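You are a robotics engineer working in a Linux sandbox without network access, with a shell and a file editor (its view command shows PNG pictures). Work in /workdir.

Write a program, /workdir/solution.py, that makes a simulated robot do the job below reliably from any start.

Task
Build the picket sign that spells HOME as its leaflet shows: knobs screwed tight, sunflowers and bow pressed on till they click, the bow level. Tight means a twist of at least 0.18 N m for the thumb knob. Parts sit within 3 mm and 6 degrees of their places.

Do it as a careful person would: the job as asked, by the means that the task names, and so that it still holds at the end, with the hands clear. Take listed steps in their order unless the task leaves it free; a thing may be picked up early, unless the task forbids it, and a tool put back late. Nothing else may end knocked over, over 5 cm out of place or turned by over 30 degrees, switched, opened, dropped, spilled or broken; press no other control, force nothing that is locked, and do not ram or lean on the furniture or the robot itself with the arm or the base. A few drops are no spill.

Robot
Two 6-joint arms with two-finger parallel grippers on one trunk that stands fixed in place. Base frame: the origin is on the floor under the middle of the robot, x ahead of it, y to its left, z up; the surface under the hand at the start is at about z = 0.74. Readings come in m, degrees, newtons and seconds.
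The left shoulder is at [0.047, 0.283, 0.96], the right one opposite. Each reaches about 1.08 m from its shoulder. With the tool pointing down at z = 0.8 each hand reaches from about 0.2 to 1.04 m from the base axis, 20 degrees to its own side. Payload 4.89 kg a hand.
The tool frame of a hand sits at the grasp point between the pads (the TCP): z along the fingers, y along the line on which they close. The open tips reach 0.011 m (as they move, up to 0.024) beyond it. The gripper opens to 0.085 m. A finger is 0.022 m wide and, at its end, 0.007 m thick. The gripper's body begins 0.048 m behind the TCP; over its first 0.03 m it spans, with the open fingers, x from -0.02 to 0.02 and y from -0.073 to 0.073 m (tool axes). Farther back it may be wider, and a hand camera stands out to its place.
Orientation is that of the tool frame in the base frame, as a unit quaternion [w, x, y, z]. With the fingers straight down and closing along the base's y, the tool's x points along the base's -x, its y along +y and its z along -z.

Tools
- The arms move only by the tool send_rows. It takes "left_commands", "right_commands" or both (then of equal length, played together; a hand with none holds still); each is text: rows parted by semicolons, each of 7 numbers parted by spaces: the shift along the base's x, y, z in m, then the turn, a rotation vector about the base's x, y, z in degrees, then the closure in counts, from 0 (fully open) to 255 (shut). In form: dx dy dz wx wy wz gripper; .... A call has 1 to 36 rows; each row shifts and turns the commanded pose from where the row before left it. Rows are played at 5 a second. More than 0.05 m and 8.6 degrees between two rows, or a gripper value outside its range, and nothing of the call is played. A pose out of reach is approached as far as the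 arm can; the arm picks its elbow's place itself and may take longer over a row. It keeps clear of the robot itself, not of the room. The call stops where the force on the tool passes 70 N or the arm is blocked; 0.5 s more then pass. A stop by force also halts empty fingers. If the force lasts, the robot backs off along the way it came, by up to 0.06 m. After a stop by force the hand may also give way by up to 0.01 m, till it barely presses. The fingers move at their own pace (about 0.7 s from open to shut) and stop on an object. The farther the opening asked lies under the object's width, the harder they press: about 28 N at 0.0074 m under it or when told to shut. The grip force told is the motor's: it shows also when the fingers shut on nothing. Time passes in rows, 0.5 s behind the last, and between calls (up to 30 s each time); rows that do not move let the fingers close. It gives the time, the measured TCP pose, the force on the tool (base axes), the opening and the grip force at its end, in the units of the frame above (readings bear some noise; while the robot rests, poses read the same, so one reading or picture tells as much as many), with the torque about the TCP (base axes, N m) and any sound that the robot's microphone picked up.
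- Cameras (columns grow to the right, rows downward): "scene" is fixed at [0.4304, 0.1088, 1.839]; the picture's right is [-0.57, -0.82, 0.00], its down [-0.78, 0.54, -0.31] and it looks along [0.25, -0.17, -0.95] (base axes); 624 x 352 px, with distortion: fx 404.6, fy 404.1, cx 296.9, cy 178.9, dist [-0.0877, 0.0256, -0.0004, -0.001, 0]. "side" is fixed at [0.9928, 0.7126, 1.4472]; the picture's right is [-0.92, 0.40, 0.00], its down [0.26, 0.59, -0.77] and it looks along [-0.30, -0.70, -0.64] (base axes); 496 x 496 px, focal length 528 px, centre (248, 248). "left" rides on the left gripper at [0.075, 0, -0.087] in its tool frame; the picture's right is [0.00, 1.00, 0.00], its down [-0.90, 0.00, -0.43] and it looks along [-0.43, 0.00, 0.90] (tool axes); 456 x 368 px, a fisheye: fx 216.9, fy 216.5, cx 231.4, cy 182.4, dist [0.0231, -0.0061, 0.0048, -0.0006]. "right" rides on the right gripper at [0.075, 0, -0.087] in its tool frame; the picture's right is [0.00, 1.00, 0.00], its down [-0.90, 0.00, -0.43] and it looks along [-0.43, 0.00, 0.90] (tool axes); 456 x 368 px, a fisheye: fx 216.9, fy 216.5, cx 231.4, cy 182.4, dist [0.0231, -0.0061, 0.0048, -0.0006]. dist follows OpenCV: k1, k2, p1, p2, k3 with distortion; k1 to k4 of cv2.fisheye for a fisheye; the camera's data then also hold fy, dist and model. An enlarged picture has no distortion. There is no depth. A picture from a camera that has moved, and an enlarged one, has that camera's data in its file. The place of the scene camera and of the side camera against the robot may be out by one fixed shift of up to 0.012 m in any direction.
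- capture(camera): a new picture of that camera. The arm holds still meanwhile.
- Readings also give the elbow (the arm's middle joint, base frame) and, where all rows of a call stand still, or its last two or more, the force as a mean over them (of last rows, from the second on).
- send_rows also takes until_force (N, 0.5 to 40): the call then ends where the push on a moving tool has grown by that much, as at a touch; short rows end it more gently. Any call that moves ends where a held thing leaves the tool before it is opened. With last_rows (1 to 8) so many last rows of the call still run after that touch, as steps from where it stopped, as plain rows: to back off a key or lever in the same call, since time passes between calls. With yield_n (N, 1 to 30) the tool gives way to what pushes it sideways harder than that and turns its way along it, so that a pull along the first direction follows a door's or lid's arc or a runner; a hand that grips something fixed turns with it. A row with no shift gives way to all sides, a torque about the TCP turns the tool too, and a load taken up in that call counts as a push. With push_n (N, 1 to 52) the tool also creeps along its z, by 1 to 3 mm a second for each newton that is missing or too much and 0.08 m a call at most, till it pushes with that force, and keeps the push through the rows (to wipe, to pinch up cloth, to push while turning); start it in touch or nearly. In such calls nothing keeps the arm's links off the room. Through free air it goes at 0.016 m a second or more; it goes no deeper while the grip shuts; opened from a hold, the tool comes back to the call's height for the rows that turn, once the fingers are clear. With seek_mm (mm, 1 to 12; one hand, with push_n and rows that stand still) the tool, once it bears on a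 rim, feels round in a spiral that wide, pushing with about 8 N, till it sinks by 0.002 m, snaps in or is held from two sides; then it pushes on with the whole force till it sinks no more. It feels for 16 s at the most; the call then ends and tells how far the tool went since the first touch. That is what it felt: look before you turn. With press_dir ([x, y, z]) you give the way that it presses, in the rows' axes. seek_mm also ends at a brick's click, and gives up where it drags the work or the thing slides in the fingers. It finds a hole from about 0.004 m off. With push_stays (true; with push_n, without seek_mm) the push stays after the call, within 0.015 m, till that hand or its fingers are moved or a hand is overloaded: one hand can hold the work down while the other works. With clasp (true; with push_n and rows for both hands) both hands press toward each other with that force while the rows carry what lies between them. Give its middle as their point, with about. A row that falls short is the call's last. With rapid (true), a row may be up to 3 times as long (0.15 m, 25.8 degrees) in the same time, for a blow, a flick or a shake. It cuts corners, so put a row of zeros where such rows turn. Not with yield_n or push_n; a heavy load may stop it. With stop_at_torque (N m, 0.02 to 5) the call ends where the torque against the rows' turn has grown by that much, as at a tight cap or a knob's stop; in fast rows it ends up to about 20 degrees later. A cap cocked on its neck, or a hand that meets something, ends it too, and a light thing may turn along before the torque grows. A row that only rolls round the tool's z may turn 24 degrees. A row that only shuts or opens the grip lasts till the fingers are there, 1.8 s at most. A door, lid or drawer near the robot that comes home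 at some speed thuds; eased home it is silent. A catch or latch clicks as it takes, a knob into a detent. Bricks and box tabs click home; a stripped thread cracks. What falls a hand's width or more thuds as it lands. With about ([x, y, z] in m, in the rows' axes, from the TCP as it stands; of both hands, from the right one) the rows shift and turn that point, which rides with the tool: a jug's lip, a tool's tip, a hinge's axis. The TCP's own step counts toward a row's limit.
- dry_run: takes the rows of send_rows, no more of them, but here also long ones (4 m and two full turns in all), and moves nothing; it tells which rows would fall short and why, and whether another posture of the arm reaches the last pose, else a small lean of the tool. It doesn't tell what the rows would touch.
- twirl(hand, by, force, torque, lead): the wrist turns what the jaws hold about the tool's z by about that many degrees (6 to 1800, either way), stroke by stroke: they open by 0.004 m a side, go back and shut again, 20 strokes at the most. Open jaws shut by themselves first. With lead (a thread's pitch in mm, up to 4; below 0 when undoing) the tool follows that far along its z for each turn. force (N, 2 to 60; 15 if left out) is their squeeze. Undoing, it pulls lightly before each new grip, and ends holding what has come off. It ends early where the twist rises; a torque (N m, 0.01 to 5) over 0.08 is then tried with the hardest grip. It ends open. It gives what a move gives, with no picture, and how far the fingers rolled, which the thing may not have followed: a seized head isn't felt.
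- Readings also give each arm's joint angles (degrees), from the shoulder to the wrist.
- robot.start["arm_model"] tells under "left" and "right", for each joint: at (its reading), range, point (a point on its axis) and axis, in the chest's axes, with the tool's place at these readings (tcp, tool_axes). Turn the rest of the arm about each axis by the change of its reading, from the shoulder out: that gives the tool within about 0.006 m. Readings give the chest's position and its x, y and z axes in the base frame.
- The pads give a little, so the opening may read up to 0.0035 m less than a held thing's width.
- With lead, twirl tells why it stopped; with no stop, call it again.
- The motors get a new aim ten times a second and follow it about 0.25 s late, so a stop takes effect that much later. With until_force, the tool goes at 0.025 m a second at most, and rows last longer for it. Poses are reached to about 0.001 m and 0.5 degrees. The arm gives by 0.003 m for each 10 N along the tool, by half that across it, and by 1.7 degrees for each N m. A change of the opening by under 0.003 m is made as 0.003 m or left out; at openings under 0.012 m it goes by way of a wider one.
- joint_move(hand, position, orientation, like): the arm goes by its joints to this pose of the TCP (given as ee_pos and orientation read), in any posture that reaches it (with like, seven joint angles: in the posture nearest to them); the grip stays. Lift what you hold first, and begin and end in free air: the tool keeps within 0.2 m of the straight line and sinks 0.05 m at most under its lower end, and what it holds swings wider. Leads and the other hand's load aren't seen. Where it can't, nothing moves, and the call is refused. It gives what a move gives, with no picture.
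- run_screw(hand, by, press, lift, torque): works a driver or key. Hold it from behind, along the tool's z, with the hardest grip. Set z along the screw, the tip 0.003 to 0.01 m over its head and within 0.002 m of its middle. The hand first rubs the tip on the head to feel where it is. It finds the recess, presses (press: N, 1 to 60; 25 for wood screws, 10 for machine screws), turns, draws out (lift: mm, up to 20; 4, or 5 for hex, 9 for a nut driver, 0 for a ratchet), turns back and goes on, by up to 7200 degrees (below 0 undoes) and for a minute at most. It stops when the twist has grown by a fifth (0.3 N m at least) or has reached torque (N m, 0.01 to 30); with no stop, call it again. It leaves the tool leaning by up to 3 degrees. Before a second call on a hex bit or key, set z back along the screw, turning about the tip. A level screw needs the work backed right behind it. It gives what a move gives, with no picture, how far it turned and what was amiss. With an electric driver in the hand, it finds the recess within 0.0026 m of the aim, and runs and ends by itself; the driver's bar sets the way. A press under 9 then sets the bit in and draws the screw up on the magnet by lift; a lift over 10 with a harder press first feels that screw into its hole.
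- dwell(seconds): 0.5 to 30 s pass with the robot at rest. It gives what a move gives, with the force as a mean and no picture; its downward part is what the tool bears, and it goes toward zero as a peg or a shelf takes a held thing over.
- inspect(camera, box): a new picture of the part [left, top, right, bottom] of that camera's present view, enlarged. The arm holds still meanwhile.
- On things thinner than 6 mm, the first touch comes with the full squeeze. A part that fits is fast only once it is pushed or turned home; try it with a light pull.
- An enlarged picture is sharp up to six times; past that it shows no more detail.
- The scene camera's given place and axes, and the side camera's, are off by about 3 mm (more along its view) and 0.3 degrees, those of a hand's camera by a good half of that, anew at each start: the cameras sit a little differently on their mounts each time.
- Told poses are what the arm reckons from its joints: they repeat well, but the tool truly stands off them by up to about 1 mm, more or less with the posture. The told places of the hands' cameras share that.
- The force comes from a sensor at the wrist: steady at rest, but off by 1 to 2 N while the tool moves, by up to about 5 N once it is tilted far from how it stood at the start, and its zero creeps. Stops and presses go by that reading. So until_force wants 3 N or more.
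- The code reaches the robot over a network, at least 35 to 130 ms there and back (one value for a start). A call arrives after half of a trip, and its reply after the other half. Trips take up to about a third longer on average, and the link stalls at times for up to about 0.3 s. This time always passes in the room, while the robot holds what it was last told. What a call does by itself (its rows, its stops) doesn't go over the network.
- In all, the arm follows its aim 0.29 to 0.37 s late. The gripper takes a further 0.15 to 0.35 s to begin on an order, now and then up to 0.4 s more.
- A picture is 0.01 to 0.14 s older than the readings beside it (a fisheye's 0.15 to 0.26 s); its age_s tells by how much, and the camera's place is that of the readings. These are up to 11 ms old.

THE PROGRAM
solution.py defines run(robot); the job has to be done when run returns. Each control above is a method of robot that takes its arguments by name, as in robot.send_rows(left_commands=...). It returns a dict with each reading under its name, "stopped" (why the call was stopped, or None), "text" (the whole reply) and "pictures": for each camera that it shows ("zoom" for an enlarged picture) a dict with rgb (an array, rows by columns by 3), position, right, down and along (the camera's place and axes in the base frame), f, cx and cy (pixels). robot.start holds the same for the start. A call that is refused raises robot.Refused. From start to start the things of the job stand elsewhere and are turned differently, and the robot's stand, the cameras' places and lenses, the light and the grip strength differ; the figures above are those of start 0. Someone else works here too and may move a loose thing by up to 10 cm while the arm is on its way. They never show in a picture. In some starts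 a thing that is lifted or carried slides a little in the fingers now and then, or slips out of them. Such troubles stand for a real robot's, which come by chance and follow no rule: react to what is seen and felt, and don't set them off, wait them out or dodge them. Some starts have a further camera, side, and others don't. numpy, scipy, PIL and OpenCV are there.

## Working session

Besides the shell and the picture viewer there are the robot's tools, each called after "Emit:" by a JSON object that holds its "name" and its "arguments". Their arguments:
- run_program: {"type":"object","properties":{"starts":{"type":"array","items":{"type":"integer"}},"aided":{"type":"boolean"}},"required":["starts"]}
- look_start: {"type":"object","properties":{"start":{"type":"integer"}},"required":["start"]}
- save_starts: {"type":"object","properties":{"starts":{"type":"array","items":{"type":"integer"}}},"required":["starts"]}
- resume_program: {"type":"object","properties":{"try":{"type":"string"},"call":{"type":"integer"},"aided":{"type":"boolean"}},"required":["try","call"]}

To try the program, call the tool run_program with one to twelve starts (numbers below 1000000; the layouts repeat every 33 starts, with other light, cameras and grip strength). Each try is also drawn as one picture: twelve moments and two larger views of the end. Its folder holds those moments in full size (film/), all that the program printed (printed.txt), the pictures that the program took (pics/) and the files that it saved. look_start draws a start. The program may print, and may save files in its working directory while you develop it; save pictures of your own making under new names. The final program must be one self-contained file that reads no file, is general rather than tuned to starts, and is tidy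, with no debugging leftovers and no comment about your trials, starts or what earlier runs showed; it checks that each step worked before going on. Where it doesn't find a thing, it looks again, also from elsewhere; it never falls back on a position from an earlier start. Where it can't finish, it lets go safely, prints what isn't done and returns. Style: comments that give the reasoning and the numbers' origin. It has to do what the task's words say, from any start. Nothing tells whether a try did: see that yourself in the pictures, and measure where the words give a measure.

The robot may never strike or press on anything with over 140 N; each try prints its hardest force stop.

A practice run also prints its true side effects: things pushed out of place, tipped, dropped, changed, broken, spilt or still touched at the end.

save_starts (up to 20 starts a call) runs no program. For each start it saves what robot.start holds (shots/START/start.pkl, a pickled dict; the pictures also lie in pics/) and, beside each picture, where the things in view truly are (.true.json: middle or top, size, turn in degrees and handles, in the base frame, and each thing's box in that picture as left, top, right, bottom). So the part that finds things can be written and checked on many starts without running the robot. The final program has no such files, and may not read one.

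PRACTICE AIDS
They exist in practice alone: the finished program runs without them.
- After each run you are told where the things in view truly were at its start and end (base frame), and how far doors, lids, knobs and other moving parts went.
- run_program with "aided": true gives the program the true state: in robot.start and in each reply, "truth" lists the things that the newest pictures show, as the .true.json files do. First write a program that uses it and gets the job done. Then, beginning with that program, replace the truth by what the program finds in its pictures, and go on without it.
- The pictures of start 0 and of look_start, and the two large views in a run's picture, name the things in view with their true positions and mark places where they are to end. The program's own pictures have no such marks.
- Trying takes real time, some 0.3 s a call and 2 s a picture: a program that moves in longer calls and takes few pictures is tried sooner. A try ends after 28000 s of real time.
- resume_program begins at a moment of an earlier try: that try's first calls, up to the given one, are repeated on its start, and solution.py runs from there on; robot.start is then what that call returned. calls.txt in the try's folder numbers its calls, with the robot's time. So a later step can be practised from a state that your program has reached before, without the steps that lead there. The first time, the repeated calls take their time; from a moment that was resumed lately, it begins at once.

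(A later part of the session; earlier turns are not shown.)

```bash
cd /workdir && ls && wc -l src/*.py && cat dev/lg.sh && ls runs | tail -20
```

```text
build.py
dev
m.png
m2.png
mont.py
pics
runs
shots
show_truth.py
solution.py
src
start0
   33 src/05_dev.py
  123 src/10_geom.py
  106 src/20_models.py
  256 src/30_fit.py
  233 src/40_survey.py
  152 src/50_arm.py
  141 src/55_grasp.py
  275 src/60_scene.py
  423 src/70_job.py
 1742 total
grep -vE "shows|flat |stock|refit|refind|letters|checkpoint|wreath \[-" /workdir/runs/$1*/log.txt | cut -c1-${2:-200}
007_start18
007_start4
007_start5
007_start6
007_start7
008_start1
008_start4
008_start6
008_start8
009_start10
010_start10
011_start10
012_start10
013_start0
013_start10
013_start2
014_start0
014_start10
014_start2
014_start3
```

```bash
cd /workdir && cat src/70_job.py
```

```text
# ---------------------------------------------------------------- the job

def leaflet_steps():
    """The leaflet's order: each part's name and its place (mm) on the back."""
    outer, inner = COLUMNS[::3], COLUMNS[1:3]
    return (
        [(colour + ' picket', (0, y, 0)) for colour, y in zip(['white', 'green'] * 2, COLUMNS)]
        + [('rail', (x, 0, PLANK)) for x in ROWS[::-1]]
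        + [('knob', (x, y, 2 * PLANK)) for y in outer for x in ROWS[::-1]]
        + [('sunflower', (x, y, 2 * PLANK)) for y in inner for x in ROWS[::-1]]
        + [(name, (0, y, PLANK)) for name, y in zip(['H', 'wreath', 'M', 'E'], COLUMNS)]
        + [('bow', (POST_X, COLUMNS[1], PLANK + POST_SHOULDER))])


GIVE = 0.3 * MM  # how far the arm gives along the tool for each newton
SQUEEZE = 0.0  # the opening that asks for the full grip


class Job(Scene):

    def place_of(self, spot):
        return self.back.pose @ frame(np.array(spot) * MM)

    # ---- planning

    def picks(self, part, steepest):
        """All ways to take a part where it lies, as (cost, arm, grasp), cheapest first."""
        grip = GRIPS[part.kind]
        if part.model.period == ROUND:  # turn its frame so that spin 0 closes along a level line
            slope = part.pose[:3, 2] * [1, 1, 0] if tilt(part.pose) > 1 else np.array([1.0, 0, 0])
            level = unit(np.cross(UP, slope))
            part.pose = frame(part.pose[:3, 3], np.c_[np.cross(level, part.pose[:3, 2]), level,
                                                      part.pose[:3, 2]])
        found = []
        for spin, pitch, offset in itertools.product(grip.widths, range(-steepest, steepest + 1, 5),
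                                                     grip.offsets):
            grasp = Grasp(grip, spin, pitch, offset)
            tool = part.pose @ grasp.tool
            if lean_of(tool) > 40 or abs(tool[2, 1]) > 0.35:
                continue
            for arm in self.arms:
                if self.may_go(arm, tool):
                    cost = (grasp.cost + lean_of(tool) / 12 + (arm is not self.arm_for(part))
                            + abs(lean_and_spin(tool[:3, :3])[1]) / 400
                            + 3 * part.failed.count((spin, offset)))
                    found.append((cost, arm, grasp))
        return sorted(found, key=lambda pick: pick[0])

    def may_go(self, arm, tool):
        """Whether an arm can work at this pose and just above it, clear of the parked one."""
        other = self.arms[arm is self.arms[0]]
        return (arm.reaches(tool) and arm.reaches(shifted(tool, 0.035 * UP))
                and arm.sense * (tool[1, 3] - self.berth(other)[1, 3]) > 0.18)

    def crowding(self, tool, opening, bodies):
        """A cost for how near the hand comes to things; infinite where it would hit them."""
        points = hand_at(tool, opening)
        board = [(prism(self.room.board / MM, TABLE_Z / MM - 9, BOARD_Z / MM), np.eye(4))]
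        ground = min(points[:, 2].min() - TABLE_Z, clearance(points, board))
        gap = min(clearance(points, bodies), clearance(points, self.room.leaflet) - 0.008)
        if ground < 0 or gap < -3 * MM:
            return np.inf
        return (max(0.0, 1.5 - ground / MM) + max(0.0, 4 - gap / MM)) / 1.5

    def plan(self, part, goals, steepest):
        """The cheapest way to carry a part to one of the goal poses, or None."""
        best, others = None, self.others(part)
        for cost, arm, grasp in self.picks(part, steepest):
            if best and cost >= best.cost:
                break
            tool = part.pose @ grasp.tool
            spin = lean_and_spin(tool[:3, :3])[1]
            ends = [(abs(wrap(lean_and_spin((goal @ grasp.tool)[:3, :3])[1] - spin)) / 400, index)
                    for index, goal in enumerate(goals) if self.may_go(arm, goal @ grasp.tool)]
            if not ends:
                continue
            # Wide jaws forgive more; narrow ones fit between neighbours.
            crowded, opening = min(
                (self.crowding(tool, opening, others) + extra, opening) for extra, opening in
                ((0, grasp.width + 0.016), (1, grasp.width + 0.008)))
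            for turning, index in sorted(ends):
                if best and cost + crowded + turning >= best.cost:
                    break
                total = cost + crowded + turning + self.crowding(
                    goals[index] @ grasp.tool, grasp.width + 0.004, others)
                if total < (best.cost if best else np.inf):
                    best = Carry(arm, grasp, opening, goals[index], total)
        return best

    def free_spots(self, part, target):
        """Flat places to put a part down: bare table, or the two lanes of the board beside the
        back, which carry no support sticks. The nearest to the target come first."""
        others, spots = self.others(part), []
        for x, y in itertools.product(np.arange(-0.13, 0.3, 0.03), np.arange(-0.57, 0.58, 0.03)):
            lane = 0.18 < abs(y) < 0.25
            pose = frame(np.r_[carry(self.back.pose, [x, y, 0])[:2], BOARD_Z if lane else TABLE_Z],
                         self.back.pose[:3, :3])
            low, high = part.model.corners.min(0) - 0.012, part.model.corners.max(0) + 0.012
            area = carry(pose, list(itertools.product(np.linspace(low[0], high[0], 12),
                                                      np.linspace(low[1], high[1], 12), [0.012])))
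            on_board = within(self.room.board, area)
            if ((on_board.all() and np.ptp(area[:, 1]) < 0.09 if lane else not on_board.any())
                    and within(self.room.table, area, 0.02).all()
                    and clearance(area, others + self.room.leaflet) > 0.008):
                spots.append(pose)
        return sorted(spots, key=lambda pose: np.linalg.norm((pose - target)[:2, 3]))

    def plan_restaging(self, part, target):
        """A way to lay a part flat somewhere from where it can be mounted, or None."""
        lying = part.pose
        for spot in self.free_spots(part, target):
            part.pose = spot
            onward = self.plan(part, alike(target, part.model), GRIPS[part.kind].pitch)
            part.pose = lying
            if onward and onward.cost < 4:
                turns = alike(spot, KNOB) if part.model.radius < 0.06 else alike(spot, BARE_PLAQUE)
                plan = self.plan(part, turns, 35)
                if plan:
                    return plan
        return None

    # ---- taking and putting down

    def touch_down(self, arm, way, steps, force=5):
        """Move by the steps (mm) along a direction till something pushes back; short steps stop
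        more gently. Tells whether something did."""
        return bool(arm.play([np.r_[way * step * MM, 0, 0, 0] for step in steps], until_force=force))

    def refit(self, part, views):
        """Improve a located part's pose with a further picture; False if it has been moved."""
        if not self.shows(views[-1], part):
            return False
        lean = 0.2 if tilt(part.pose) < 1 else 2
        part.pose = fit_pose(part.model, part.pose, views, CLOSE, (2, 2, 2, lean, lean, 2),
                             self.others(part)).pose
        note('    refit', show(part.pose))  #DEV
        return True

    def take(self, part, plan, views):
        """Close the jaws on a part and lift it; tells whether it is held."""
        arm, grasp = plan.arm, plan.grasp
        if arm is not self.arm_for(part):  # each arm errs in its own way, so it looks for itself
            views = self.locate(part, arm)
            if views is None:
                return False
        arm.aim_jaws(plan.opening)
        tool = part.pose @ grasp.tool
        self.travel(arm, self.standoff(arm, shifted(tool, -0.045 * tool[:3, 2]), 0.005))
        views = views + [arm.picture(part.surround(0.008))]
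        if not self.refit(part, views):
            return False
        tool = part.pose @ grasp.tool
        arm.settle(shifted(tool, -0.027 * tool[:3, 2]))
        blocked = self.touch_down(arm, tool[:3, 2], [4] * 5 + [2, 2, 1, 1, 1])
        short = (tool - arm.pose)[:3, 3] @ tool[:3, 2]
        if blocked and short > 2.5 * MM:
            note('    blocked', short)  #DEV
            part.failed.append((grasp.spin, grasp.offset))
            arm.slide(-0.04 * tool[:3, 2])
            return False
        arm.settle(shifted(tool, -tool[:3, 2] * (short + MM if blocked else 0)))
        views.append(arm.picture(part.surround(0.006)))
        if not self.refit(part, views):
            arm.slide(-0.04 * tool[:3, 2])
            return False
        aside = (part.pose @ grasp.tool - arm.pose)[:3, 3]
        arm.settle(shifted(arm.pose, aside - tool[:3, 2] * (aside @ tool[:3, 2])))
        arm.jaws(SQUEEZE)
        note('    gripped', arm.opening, 'hold', show(inverse(arm.pose) @ part.pose))  #DEV
        if not -4.5 * MM < arm.opening - grasp.width < 2 * MM:
            part.failed.append((grasp.spin, grasp.offset))
            arm.jaws(plan.opening)
            arm.slide(-0.04 * tool[:3, 2])
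            return False
        hold = inverse(arm.pose) @ part.pose
        # The pads centre the part between them, while it still lies at the height it had.
        hold = shifted(hold, [0, -carry(hold, [0, 0, GRIPS[part.kind].middle * MM])[1], 0])
        self.load = Load(arm, part, hold)
        self.look_at_load((1.5, 1, 0.2, 0.3, 0.3, 2))
        self.mind_load(arm, arm.slide(0.03 * UP, 0.015))
        return True

    def look_at_load(self, spread=(0.5, 0.2, 2, 0.3, 1.5, 0.7)):
        """Measure how the part sits in the jaws; by default as one that may have slid down."""
        load, part = self.load, self.load.part
        part.pose = load.pose
        view = load.arm.picture(part.surround(0.005))
        if part.kind == 'sunflower':  # its heart alone doesn't show a lean
            spread = spread[:3] + (0.1, 0.1, 0.1)
        fit = fit_pose(part.model, part.pose, [view], (4,) + CLOSE, spread, axes=view.tool[:3, :3])
        hold, part.pose = inverse(view.tool) @ fit.pose, fit.pose
        note('    in hand', view.number, 'shift', (hold - load.hold)[:3, 3] * 1000, 'turn', rotvec(hold[:3, :3] @ load.hold[:3, :3].T), 'share %.2f' % fit.share, 'w', load.arm.opening)  #DEV
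        load.hold = hold
        return view

    def let_go(self, spare=0.003):
        """Take the load off, open just enough and draw the fingers out."""
        load, self.load = self.load, None
        arm, load.part.pose = load.arm, load.pose
        arm.slide(UP * GIVE * max(0.0, arm.force[2] - 1), rest=1)
        arm.jaws(load.width + spare)
        arm.slide(-0.03 * arm.pose[:3, 2], 0.01)

    def put_down(self, goal):
        arm = self.load.arm
        self.travel(arm, shifted(self.load.tool_for(goal), UP * 0.03))
        self.look_at_load()
        arm.move(shifted(self.load.tool_for(goal), UP * 0.008), rest=0, until_force=8)
        self.touch_down(arm, -UP, [1] * 14, 4)
        self.let_go(0.01)

    # ---- mounting

    def host_of(self, part, spot):
        """The part that this one goes onto."""
        if part.kind == 'plaque':
            return next(other for other in self.mounted if other.spot == (0, spot[1], 0))
        if part.kind == 'bow':
            return next(other for other in self.mounted if other.name == 'wreath')
        return self.back

    def move_sign(self, pose):
        self.back.pose = frame(np.r_[pose[:2, 3], FACE_Z], rot_z(heading(pose)))
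        for part in self.mounted:
            part.pose = self.back.pose @ part.seat

    def fit_sign(self, views, guess):
        self.move_sign(guess)
        riders = [(part.model, part.pose, self.others(part))
                  for part in self.mounted if part.model in (PICKET, RAIL)]
        return fit_pose(BACK, guess, views, (3, 2, 2, 1.4, 1.4), (3, 3, 0.1, 0.02, 0.02, 1.5),
                        self.others(self.back), riders=riders)

    def follow_sign(self, views):
        """Keep track of the sign, which slides a little as it is worked on; False if it is gone.

        A wide search would take a shadow's edge for the back's, so several narrow ones are made.
        """
        before = self.back.pose
        fit = self.fit_sign(views, before)
        note('    sign', [v.number for v in views], (fit.pose - before)[:3, 3] * 1000, 'turn %.2f' % (heading(fit.pose) - heading(before)), 'share %.2f' % fit.share, fit.count)  #DEV
        if fit.share < 0.35:
            guesses = [before @ frame((x * MM, y * MM, 0), rot_z(turn)) for x, y, turn in
                       itertools.product((-5, 0, 5), (-5, 0, 5), (-2.5, 0, 2.5))]
            fit = max((self.fit_sign(views, guess) for guess in guesses), key=lambda fit: fit.share)
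            note('    sign search', (fit.pose - before)[:3, 3] * 1000, 'turn %.2f' % (heading(fit.pose) - heading(before)), 'share %.2f' % fit.share, fit.count)  #DEV
        self.move_sign(fit.pose if fit.share > 0.3 else before)
        return fit.share > 0.3

    def sight(self, host, seat):
        """From just over its place, measure both the part and what it goes onto.

        As one camera sees both from one pose, its own errors cancel. seat is the part's place in
        the host's frame; returns the tool's pose for it.
        """
        load, arm, grip = self.load, self.load.arm, GRIPS[self.load.part.kind]
        tool = load.tool_for(host.pose @ seat)
        inward = np.sign(tool[:3, 1] @ (arm.base - tool[:3, 3]))
        aside = tool[:3, :2] @ (grip.aside * [1, inward]) * [1, 1, 0]
        self.travel(arm, self.standoff(arm, shifted(tool, aside + UP * (grip.entry + 0.045)), 0.005))
        self.look_at_load()
        wide = arm.picture(self.back.surround(0.02))
        self.follow_sign([wide])
        place = host.pose @ seat
        if host is self.back:  # of the pegs that the part takes, the one nearest to the camera
            body = load.part.model.at(place)
            feet = [carry(host.pose, [x * MM, y * MM, seat[2, 3] + 0.003]) for x in ROWS for y in COLUMNS]
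            foot = min((foot for foot in feet if clearance(foot[None], body) < 0),
                       key=lambda foot: np.linalg.norm(foot - wide.eye))
        else:
            foot = place[:3, 3]
        close = arm.picture(foot + UP * grip.entry + 0.014 * np.vstack([np.eye(3), -np.eye(3)]))
        fit = fit_pose(host.model, host.pose, [close], FINE, (1, 1, 0.05, 0.01, 0.01, 0.01),
                       self.others(host))
        if fit.share < 0.25: note('HOST UNSEEN'); raise Unfinished('host')  #DEV
        note('    host', close.number, (fit.pose - host.pose)[:3, 3] * 1000, 'share %.2f' % fit.share, fit.count)  #DEV
        pickle.dump((host.name, fit.pose, [(p.name, p.pose) for p in [self.back] + self.mounted + self.loose if p is not host]), open('s%03d.pkl' % close.number, 'wb'))  #DEV
        return load.tool_for(fit.pose @ seat)

    def insert(self, tool):
        """Lower the part onto its pegs, feeling for them if it lands on top; tells if it is on."""
        arm, grip = self.load.arm, GRIPS[self.load.part.kind]
        tool = shifted(tool, np.array(MISS.get(len(self.mounted), (0, 0, 0))) * MM)  #DEV
        stopped = arm.move(shifted(tool, UP * (grip.entry + 0.012)), rest=0, until_force=8)
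        self.mind_load(arm, stopped)
        if stopped:
            return False
        arm.settle(shifted(tool, UP * (grip.entry + 0.004)))
        fast = max(0, round((grip.entry / MM - 7) / 3))
        self.touch_down(arm, -UP, [1] * 9 + [3] * fast + [1] * 10)
        note('    down: height %.1f' % ((arm.pose - tool)[2, 3] * 1000), 'off', (arm.pose - tool)[:2, 3] * 1000, 'force', arm.force, bool(arm.reply['stopped']))  #DEV
        if (arm.pose - tool)[2, 3] > grip.rest + 1.2 * MM:
            arm.wait(2, push_n=10, seek_mm=3, press_dir=[0, 0, -1])
            note('    seek: height %.1f' % ((arm.pose - tool)[2, 3] * 1000), 'off', (arm.pose - tool)[:2, 3] * 1000, 'force', arm.force, extras(arm.reply))  #DEV
        return True  #DEV
        return (arm.pose - tool)[2, 3] < grip.rest + 1.2 * MM

    def screw(self, tool):
        arm = self.load.arm
        self.load = None
        for _ in range(5):
            arm.read(self.robot.twirl(hand=arm.side, by=1800, force=15, torque=0.25, lead=1.0))
            note('    twirl: height %.1f' % ((arm.pose - tool)[2, 3] * 1000), 'off', (arm.pose - tool)[:2, 3] * 1000, 'force', arm.force, extras(arm.reply))  #DEV
            if arm.reply['stopped']:
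                break
        arm.aim_jaws(0.04)
        arm.slide(0.03 * UP, 0.01)

    def press(self, tool):
        arm = self.load.arm
        for _ in range(12):
            arm.slide(-UP * 1.5 * MM, rest=2)
            note('    press: height %.1f' % ((arm.pose - tool)[2, 3] * 1000), 'force', arm.force, extras(arm.reply))  #DEV
            if arm.force[2] > 33:
                break

    def check(self, arm, part, host, seat):
        """Look at a part that has been put on from two sides; tells whether it sits in its place."""
        part.pose = host.pose @ seat
        arm.aim_jaws(FULL_OPENING)
        axes, views = arm.pose[:3, :3], []
        for side in (1, -1):
            offset = 0.04 * side * axes[:, 1] * [1, 1, 0] + 0.1 * UP
            self.go(arm, self.standoff(arm, frame(part.middle + offset, axes)))
            if not views:
                self.follow_sign([arm.picture(self.back.surround(0.02))])
                part.pose = host.pose @ seat
            views.append(arm.picture(part.surround(0.01)))
        place = part.pose
        fit = fit_pose(part.model, place, views, CLOSE, (2, 2, 0.05, 0.01, 0.01, 2), self.others(part))
        free = fit_pose(part.model, fit.pose, views, (4,) + CLOSE, (3, 3, 3, 0.01, 0.01, 2), self.others(part))
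        note('    check', views[0].number, (fit.pose - place)[:3, 3] * 1000, 'turn %.2f' % wrap(heading(fit.pose) - heading(place)), 'share %.2f' % fit.share, 'free', (free.pose - place)[:3, 3] * 1000, 'share %.2f' % free.share)  #DEV
        part.pose, part.seat = fit.pose, inverse(self.back.pose) @ fit.pose
        if fit.share < 0.3 or np.linalg.norm((fit.pose - place)[:3, 3]) > 0.004: raise Unfinished('check')  #DEV
        return True

    def mount(self, goal, spot):
        """Put the held part on at the goal pose; tells whether it sits there."""
        part, arm = self.load.part, self.load.arm
        host = self.host_of(part, spot)
        seat = inverse(self.place_of(host.spot)) @ goal
        tool = self.sight(host, seat)
        self.insert(tool)
        if part.kind == 'knob':
            self.screw(tool)
        else:
            if part.kind in ('sunflower', 'bow'):
                self.press(tool)
            self.let_go()
        self.check(arm, part, host, seat)
        part.spot = spot
        self.loose.remove(part)
        self.mounted.append(part)
        return True

    def next_part(self, name, target):
        """The loose part to use: of those that may be the one named, the nearest to its place."""
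        fitting = [part for part in self.loose if part.name == name]
        unread = [part for part in self.loose if part.name == 'plaque' and name in (*LETTERS, 'wreath')]
        side = np.sign(carry(inverse(self.back.pose), target[:3, 3])[1].round(3))
        return min(fitting or unread, default=None, key=lambda part: (
            np.linalg.norm(part.middle - target[:3, 3]) - 3 * side * np.clip(
                part.middle[1] - self.back.pose[1, 3], -0.1, 0.1)))

    def do_step(self, name, spot):
        for _ in range(8):
            target = self.place_of(spot)
            part = self.next_part(name, target)
            if part is None:
                self.survey()
                continue
            views = self.locate(part)
            if views is None or part.name != name:
                continue
            plan = self.plan(part, alike(target, part.model), GRIPS[part.kind].pitch)
            direct = plan is not None and plan.cost < 9
            if not direct:
                plan = self.plan_restaging(part, target)
            if plan is None:
                raise Unfinished(f'there is no safe way to take the {name}')
            note('  plan', 'direct' if direct else 'restage', plan.arm.side, 'spin', plan.grasp.spin, 'pitch', plan.grasp.pitch, 'offset', plan.grasp.offset, 'open %.0f' % (plan.opening * 1000), 'cost %.1f' % plan.cost, 'goal', show(plan.goal))  #DEV
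            try:
                if not self.take(part, plan, views):
                    continue
                if not direct:
                    self.put_down(plan.goal)
                elif self.mount(plan.goal, spot):
                    return
            except Dropped:
                note('    DROPPED at', show(self.load.pose), plan.arm.reply['time_s'])  #DEV
                part.pose, self.load = self.load.pose, None
                part.pose[2, 3] = BOARD_Z
        raise Unfinished(f"the {name} didn't go on")

    def prepare(self):
        for arm in self.arms:
            self.park(arm)
        self.survey()
        for arm in self.arms[::-1]:
            self.calibrate(arm)

    def build(self):
        for name, spot in leaflet_steps()[len(self.mounted):]:
            checkpoint(self, '%02d' % len(self.mounted))  #DEV
            note('STEP', len(self.mounted), name, spot, 't', max(a.reply['time_s'] for a in self.arms))  #DEV
            self.do_step(name, spot)
            if len(self.mounted) == STOP: break  #DEV


MISS, STOP = {}, 99  #DEV
def run(robot):
    robot = Counted(robot)  #DEV
    if STATE: job = restore(robot, STATE); job.build(); return  #DEV
    job = Job(robot)
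    try:
        job.prepare()
        job.build()
    except Unfinished as reason:
        print('Not finished:', reason)
    for arm in job.arms:
        job.park(arm)
```

```bash
cd /workdir && cat src/05_dev.py src/50_arm.py src/55_grasp.py
```

```text
import pickle, os, time, base64  #DEV
LOGS = {}  #DEV
SHOTS = []  #DEV
def note(*a, level=1):  #DEV
    import numpy as np  #DEV
    np.set_printoptions(precision=2, suppress=True, linewidth=250)  #DEV
    if not LOGS: LOGS.update({1: open('log.txt', 'w'), 2: open('full.txt', 'w')})  #DEV
    for k in range(level, 3): LOGS[k].write(' '.join(str(x) for x in a) + '\n'); LOGS[k].flush()  #DEV
def keep(arm, shot, view):  #DEV
    view.number = len(SHOTS); SHOTS.append(0)  #DEV
    pickle.dump(dict(shot={k: v for k, v in shot.items() if k != 'rgb'}, jpg=cv2.imencode('.png', shot['rgb'])[1].tobytes(), mount=arm.mount, opening=arm.opening, tool=arm.pose, tint=arm.tint, side=arm.side, time=arm.reply['time_s']), open('v%03d.pkl' % view.number, 'wb'))  #DEV
    note('    view', view.number, level=2)  #DEV
def show(T): return '%s tilt %.1f head %.2f' % ((T[:3, 3] * 1000).round(1), tilt(T), heading(T))  #DEV
def extras(reply): return {k: v for k, v in reply.items() if not k.startswith(('left', 'right', 'chest', 'text', 'pictures', 'arm_model', 'time_s', 'truth')) and v is not None}  #DEV
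class Counted:  #DEV
    def __init__(self, robot): self.r, self.start, self.Refused, self.n = robot, robot.start, robot.Refused, 0  #DEV
    def __getattr__(self, name):  #DEV
        def call(**k): self.n += 1; return getattr(self.r, name)(**k)  #DEV
        return call  #DEV
def checkpoint(job, name):  #DEV
    part = lambda p: dict(p.__dict__)  #DEV
    d = dict(n=job.robot.n, arms=[{k: (v if k != 'lens' else dict(v, rgb=v['rgb'].shape)) for k, v in a.__dict__.items() if k not in ('robot', 'reply')} for a in job.arms], room=dict(table=job.room.table, board=job.room.board, leaflet=[(s.corners, p) for s, p in job.room.leaflet]), back=part(job.back), loose=[part(p) for p in job.loose], mounted=[part(p) for p in job.mounted])  #DEV
    pickle.dump(d, open('state_%s.pkl' % name, 'wb')); note('checkpoint', name, 'call', d['n'])  #DEV
def restore(robot, blob):  #DEV
    d = pickle.loads(base64.b64decode(blob)); job = Job.__new__(Job); job.robot = robot; robot.n = d['n']; job.load = None  #DEV
    def make(cls, fields): o = cls.__new__(cls); o.__dict__.update(fields); return o  #DEV
    def part(fields): p = Part(fields['kind'], fields['pose']); p.__dict__.update(fields); return p  #DEV
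    job.arms = [make(Arm, dict(a, robot=robot, lens=dict(a['lens'], rgb=np.zeros(a['lens']['rgb'], np.uint8)))) for a in d['arms']]  #DEV
    for a in job.arms: a.read(robot.start)  #DEV
    job.room = make(Room, dict(d['room'], leaflet=[(Solid(c), p) for c, p in d['room']['leaflet']]))  #DEV
    job.back, job.loose, job.mounted = part(d['back']), [part(p) for p in d['loose']], [part(p) for p in d['mounted']]  #DEV
    return job  #DEV
STATE = None  #DEV


# ---------------------------------------------------------------- one arm with its camera

DOWN = np.diag([-1.0, 1.0, -1.0])  # fingers down, closing along y, camera on the robot's side
FULL_OPENING = 0.085
LINK_ROOM = 0.07  # the wrist's housing stands about 0.06 m out from the forearm's line


def lean_and_spin(axes):
    """A tool orientation as a lean (rotation vector) after a spin about the vertical."""
    lean = swing(-UP, axes[:, 2])
    return lean, heading(rot(lean).T @ axes @ DOWN)


class Arm:
    def __init__(self, robot, side):
        self.robot, self.side, self.sense = robot, side, 1 if side == 'left' else -1
        start = robot.start
        self.read(start)
        self.closure = 0
        self.tint = None
        self.lens = start['pictures'][side]
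        model = start['arm_model'][side]
        chest = frame(start['chest position'], np.array(start['chest axes']).T)
        self.base = carry(chest, model['point'][0])
        axes = np.array([self.lens[name] for name in ('right', 'down', 'along')], float).T
        self.mount = inverse(self.pose) @ frame(self.lens['position'],
                                                Rotation.from_matrix(axes).as_matrix())
        # Till the room has been seen, no link goes farther out than the shoulder already stands.
        self.bound = self.sense * self.base[1] + LINK_ROOM

    def read(self, reply):
        w, x, y, z = reply[self.side + '_orientation']
        self.pose = frame(reply[self.side + '_ee_pos'], Rotation.from_quat([x, y, z, w]).as_matrix())
        self.force = np.array(reply.get(self.side + '_mean force', reply[self.side + '_ft_force']))
        self.torque = np.array(reply[self.side + '_ft_torque'])
        self.opening = reply[self.side + '_width']
        self.reply = reply
        note('   ', self.side[0], reply['time_s'], (self.pose[:3, 3] * 1000).round(1), 'f', self.force.round(1), 'tq', self.torque, 'w', self.opening, extras(reply) or '', level=2)  #DEV
        return reply

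    def posture(self, pose):
        """How far the arm is stretched (1 is straight), the last joint's turn, the arm's bearing,
        and how far out to its side the forearm's end stands.

        From the arm's model: 0.242 m from the wrist to the TCP, wrist links of 0.1 and 0.134 m,
        and 0.817 m of upper arm and forearm.
        """
        wrist = pose[:3, 3] - 0.242 * pose[:3, 2] - self.base
        aside = np.arcsin(min(1.0, 0.134 / np.hypot(*wrist[:2])))
        bearing = np.arctan2(wrist[1], wrist[0]) + self.sense * aside
        across = np.array([-np.sin(bearing), np.cos(bearing), 0.0])
        link = unit(np.cross(pose[:3, 2], across))
        span = wrist - 0.1 * link
        span -= across * (span @ across)
        return (np.linalg.norm(span) / 0.817, np.degrees(np.arctan2(-link @ pose[:3, 1], -link @ pose[:3, 0])),
                np.degrees(bearing), self.sense * (self.base[1] + span[1]) + LINK_ROOM)

    def reaches(self, pose):
        """Within reach, with the elbow still bent by 12 degrees, the wrist off its stops and the
        forearm off the wall."""
        stretch, twist, _, out = self.posture(pose)
        return 0.25 < stretch < 0.9945 and abs(twist) < 170 and out <= self.bound

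    def nearest(self, pose):
        """The pose, drawn in from the end of the arm's reach and from the wall as far as needed."""
        for _ in range(200):
            stretch, _, bearing, out = self.posture(pose)
            if stretch > 0.9945:
                pose = shifted(pose, -0.003 * rot_z(bearing)[:, 0])
            elif out > self.bound:
                pose = shifted(pose, [0, -0.003 * self.sense, 0])
            else:
                break
        return pose

    def path(self, start, goal, step=0.045):
        """Poses on the straight way, spinning the way round that the wrist's stops allow."""
        ends = []
        for pose in (start, goal):
            lean, spin = lean_and_spin(pose[:3, :3])
            _, twist, bearing, _ = self.posture(pose)
            ends.append(np.r_[pose[:3, 3], lean, spin + 360 * round((twist + bearing - spin) / 360)])
        change = ends[1] - ends[0]
        turn = np.linalg.norm(change[3:6]) + abs(change[6])
        count = int(np.ceil(max(np.linalg.norm(change[:3]) / step, turn / 8.2, 1e-6)))
        stations = ends[0] + change * np.linspace(0, 1, count + 1)[:, None]
        return [frame(s[:3], rot(s[3:6]) @ rot_z(s[6]) @ DOWN) for s in stations]

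    def play(self, rows, **options):
        """Send rows of six numbers with the present closure; returns why they stopped, if so."""
        for first in range(0, len(rows), 36):
            text = '; '.join(' '.join(f'{value:.5f}' for value in row) + f' {self.closure}'
                             for row in rows[first:first + 36])
            self.read(self.robot.send_rows(**{self.side + '_commands': text}, **options))
            if self.reply['stopped']:
                return self.reply['stopped']
        return None

    def move(self, *goals, step=0.045, rest=2, **options):
        """Go through poses; the still rows at the end let the arm and its pictures catch up."""
        rows = []
        for start, goal in zip((self.pose,) + goals, goals):
            poses = self.path(start, goal, step)
            rows += [np.r_[b[:3, 3] - a[:3, 3], rotvec(b[:3, :3] @ a[:3, :3].T)]
                     for a, b in zip(poses, poses[1:])]
        return self.play(rows + [np.zeros(6)] * rest, **options)

    def settle(self, goal):
        """The joints move in steps of about 1 mm at the tool, so try again if it lands far off."""
        for _ in range(4):
            self.move(goal, rest=1)
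            if (np.linalg.norm((self.pose - goal)[:2, 3]) < 0.5 * MM
                    and np.linalg.norm(rotvec(self.pose[:3, :3] @ goal[:3, :3].T)) < 0.3):
                break

    def slide(self, shift, step=0.03, rest=0, **options):
        """Shift the commanded pose, so that a press keeps its force and the aim its correction."""
        count = max(1, int(np.ceil(np.linalg.norm(shift) / step)))
        row = np.r_[np.asarray(shift, float) / count, 0, 0, 0]
        return self.play([row] * count + [np.zeros(6)] * rest, **options)

    def wait(self, rows, **options):
        return self.play([np.zeros(6)] * rows, **options)

    def aim_jaws(self, opening):
        self.closure = int(np.clip(round(255 * (1 - opening / FULL_OPENING)), 0, 255))

    def jaws(self, opening):
        self.aim_jaws(opening)
        self.wait(2)

    def picture(self, points=None):
        """A whole picture, or an enlarged one that takes in the points (six times at most)."""
        if points is None:
            shot = self.robot.capture(camera=self.side)['pictures'][self.side]
        else:
            whole = View(self.lens, self.pose, self.mount, self.opening)
            size = np.array(whole.rgb.shape[1::-1])
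            # Beyond 150 px from the middle an undistorted picture would get too coarse.
            pixels = np.clip(whole.project(points), whole.centre - 150, whole.centre + 150)
            middle = (pixels.min(0) + pixels.max(0)) / 2
            half = max(np.ptp(pixels, axis=0).max() / 2, size[0] / 14)
            box = np.r_[np.maximum(middle - half, 0), np.minimum(middle + half, size - 1)]
            reply = self.robot.inspect(camera=self.side, box=[int(value) for value in box])
            shot = reply['pictures']['zoom']
        view = View(shot, self.pose, self.mount, self.opening)
        self.tint = self.tint or board_tint(view)
        view.paint = paint(view, self.tint)
        keep(self, shot, view)  #DEV
        return view


# ---------------------------------------------------------------- grasps

class Part:
    """A piece of the kit. A plaque's name is known only once it has been read."""

    def __init__(self, kind, pose):
        self.kind, self.name, self.pose = kind, kind, pose
        self.spot, self.seat = (0, 0, 0), None  # once mounted: its place (mm) and pose on the back
        self.failed = []  # grasps that didn't work

    @property
    def model(self):
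        return MODELS[self.name]

    @property
    def bodies(self):
        return self.model.at(self.pose)

    @property
    def middle(self):
        return carry(self.pose, self.model.middle)

    def surround(self, margin):
        """Points round the part, for framing a picture."""
        corners = carry(self.pose, self.model.corners)
        return np.vstack([corners + margin * way for way in np.vstack([np.eye(3), -np.eye(3)])])


class Grip:
    """How a kind is held and put on, in mm and degrees.

    widths: the part's width for each spin of the jaws (0 closes along the part's y).
    middle, tips: the heights of the gripped faces' middle and of the finger tips.
    offsets: how far along the jaws' faces the grip may lie from the part's middle.
    pitch: how far the tool may lean about its closing line and still mount the part.
    entry: how far over its place the part first meets what it goes onto.
    rest: how far over its place it stops under a light push, once it is on.
    aside: the shift in the tool's x and y that uncovers that place for the hand's camera.
    """

    def __init__(self, widths, middle, tips, offsets, pitch, entry, rest=0, aside=(0, 0)):
        self.widths, self.middle, self.tips = widths, middle, tips
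        self.offsets, self.pitch = offsets, pitch
        self.entry, self.rest, self.aside = entry * MM, rest * MM, np.array(aside) * MM


EVERY_WAY = range(0, 360, 30)
STUB = PEG_TOP - 2 * PLANK  # what stands out of the rails
PICKET_GRIP = Grip({0: 52, 180: 52}, 5, 2.2, (0, -20, 20, -40, 40), 20, PEG_TOP, aside=(0, 55))
GRIPS = {
    'white picket': PICKET_GRIP,
    'green picket': PICKET_GRIP,
    'rail': Grip({90: 26, 270: 26}, 5, 2.2, (0, -15, 15, -66, 66), 30, PEG_TOP - PLANK,
                 aside=(0, 40)),
    'knob': Grip(dict.fromkeys(EVERY_WAY, 27.2), 10.5, 4, (0,), 0, STUB, rest=6),
    'sunflower': Grip(dict.fromkeys(EVERY_WAY, 37), 15, 7, (0,), 10, STUB, rest=4),
    'plaque': Grip({0: 50, 180: 50, 90: 56, 270: 56}, 10, 6, (0, -10, 10), 20, BOSS_TOP - PLANK,
                   aside=(-40, 0)),
    'bow': Grip({90: 11.4, 270: 11.4, 0: 46, 180: 46}, 6, 2.2, (0,), 10, POST_TOP - POST_SHOULDER,
                rest=4),
}


class Grasp:
    """One way to hold a part; tool is the tool's pose in the part's frame."""

    def __init__(self, grip, spin, pitch, offset):
        self.spin, self.pitch, self.offset = spin, pitch, offset
        self.width = grip.widths[spin] * MM
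        self.cost = abs(pitch) / 10 + abs(offset) / 30
        axes = rot_z(spin) @ rot([0, pitch, 0]) @ DOWN
        # A leaning pad's corner, 11 mm from its middle, mustn't come lower than upright tips do.
        lean = np.radians(abs(pitch))
        depth = (grip.middle - grip.tips - 9 * np.sin(lean)) / np.cos(lean) * MM
        centre = rot_z(spin) @ [offset * MM, 0, grip.middle * MM]
        self.tool = frame(centre - axes[:, 2] * (tip_reach(self.width) - depth), axes)


@functools.lru_cache(maxsize=None)
def hand_cloud(opening_mm):
    """Points on the fingers, the gripper's body, the camera and the wrist, in the tool frame."""
    solids = gripper_solids(opening_mm * MM) + [
        prism(oblong(20, 100, -25, 25), -76, -135), prism(oblong(-55, 55, -55, 55), -140, -300)]
    points = []
    for solid in solids:
        faces = ConvexHull(solid.corners).simplices
        for edge in {tuple(sorted(pair)) for face in faces for pair in itertools.combinations(face, 2)}:
            a, b = solid.corners[list(edge)]
            count = int(np.linalg.norm(a - b) / max(0.004, solid.radius / 5)) + 2
            points.append(np.linspace(a, b, count))
    return np.unique(np.vstack(points).round(5), axis=0)


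def clearance(points, bodies, far=0.03):
    """The least distance from the points to the (solid, pose) bodies, up to far."""
    least = far
    for solid, pose in bodies:
        near = np.linalg.norm(points - carry(pose, solid.middle), axis=1) < solid.radius + least
        if near.any():
            least = min(least, solid.gap(carry(inverse(pose), points[near])).min())
    return least


def hand_at(pose, opening):
    return carry(pose, hand_cloud(round(opening / MM)))


def alike(pose, model):
    """The poses in which a part looks the same as in this one."""
    return [pose @ frame(axes=rot_z(turn)) for turn in range(0, 360, model.period or 30)]


def lean_of(tool):
    return angle(tool[:3, 2], -UP)


class Carry:
    """A plan to bring a part somewhere: the arm, its grasp, how far the jaws open round the part,
    and the part's pose at the end."""

    def __init__(self, arm, grasp, opening, goal, cost):
        self.arm, self.grasp, self.opening, self.goal, self.cost = arm, grasp, opening, goal, cost


class Load:
    """A part in an arm's jaws; hold is its pose in the tool frame."""

    def __init__(self, arm, part, hold):
        self.arm, self.part, self.hold, self.width = arm, part, hold, arm.opening

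    @property
    def pose(self):
        return self.arm.pose @ self.hold

    def tool_for(self, pose):
        return pose @ inverse(self.hold)

    def lost(self):
        return self.arm.opening < self.width - 0.005
```

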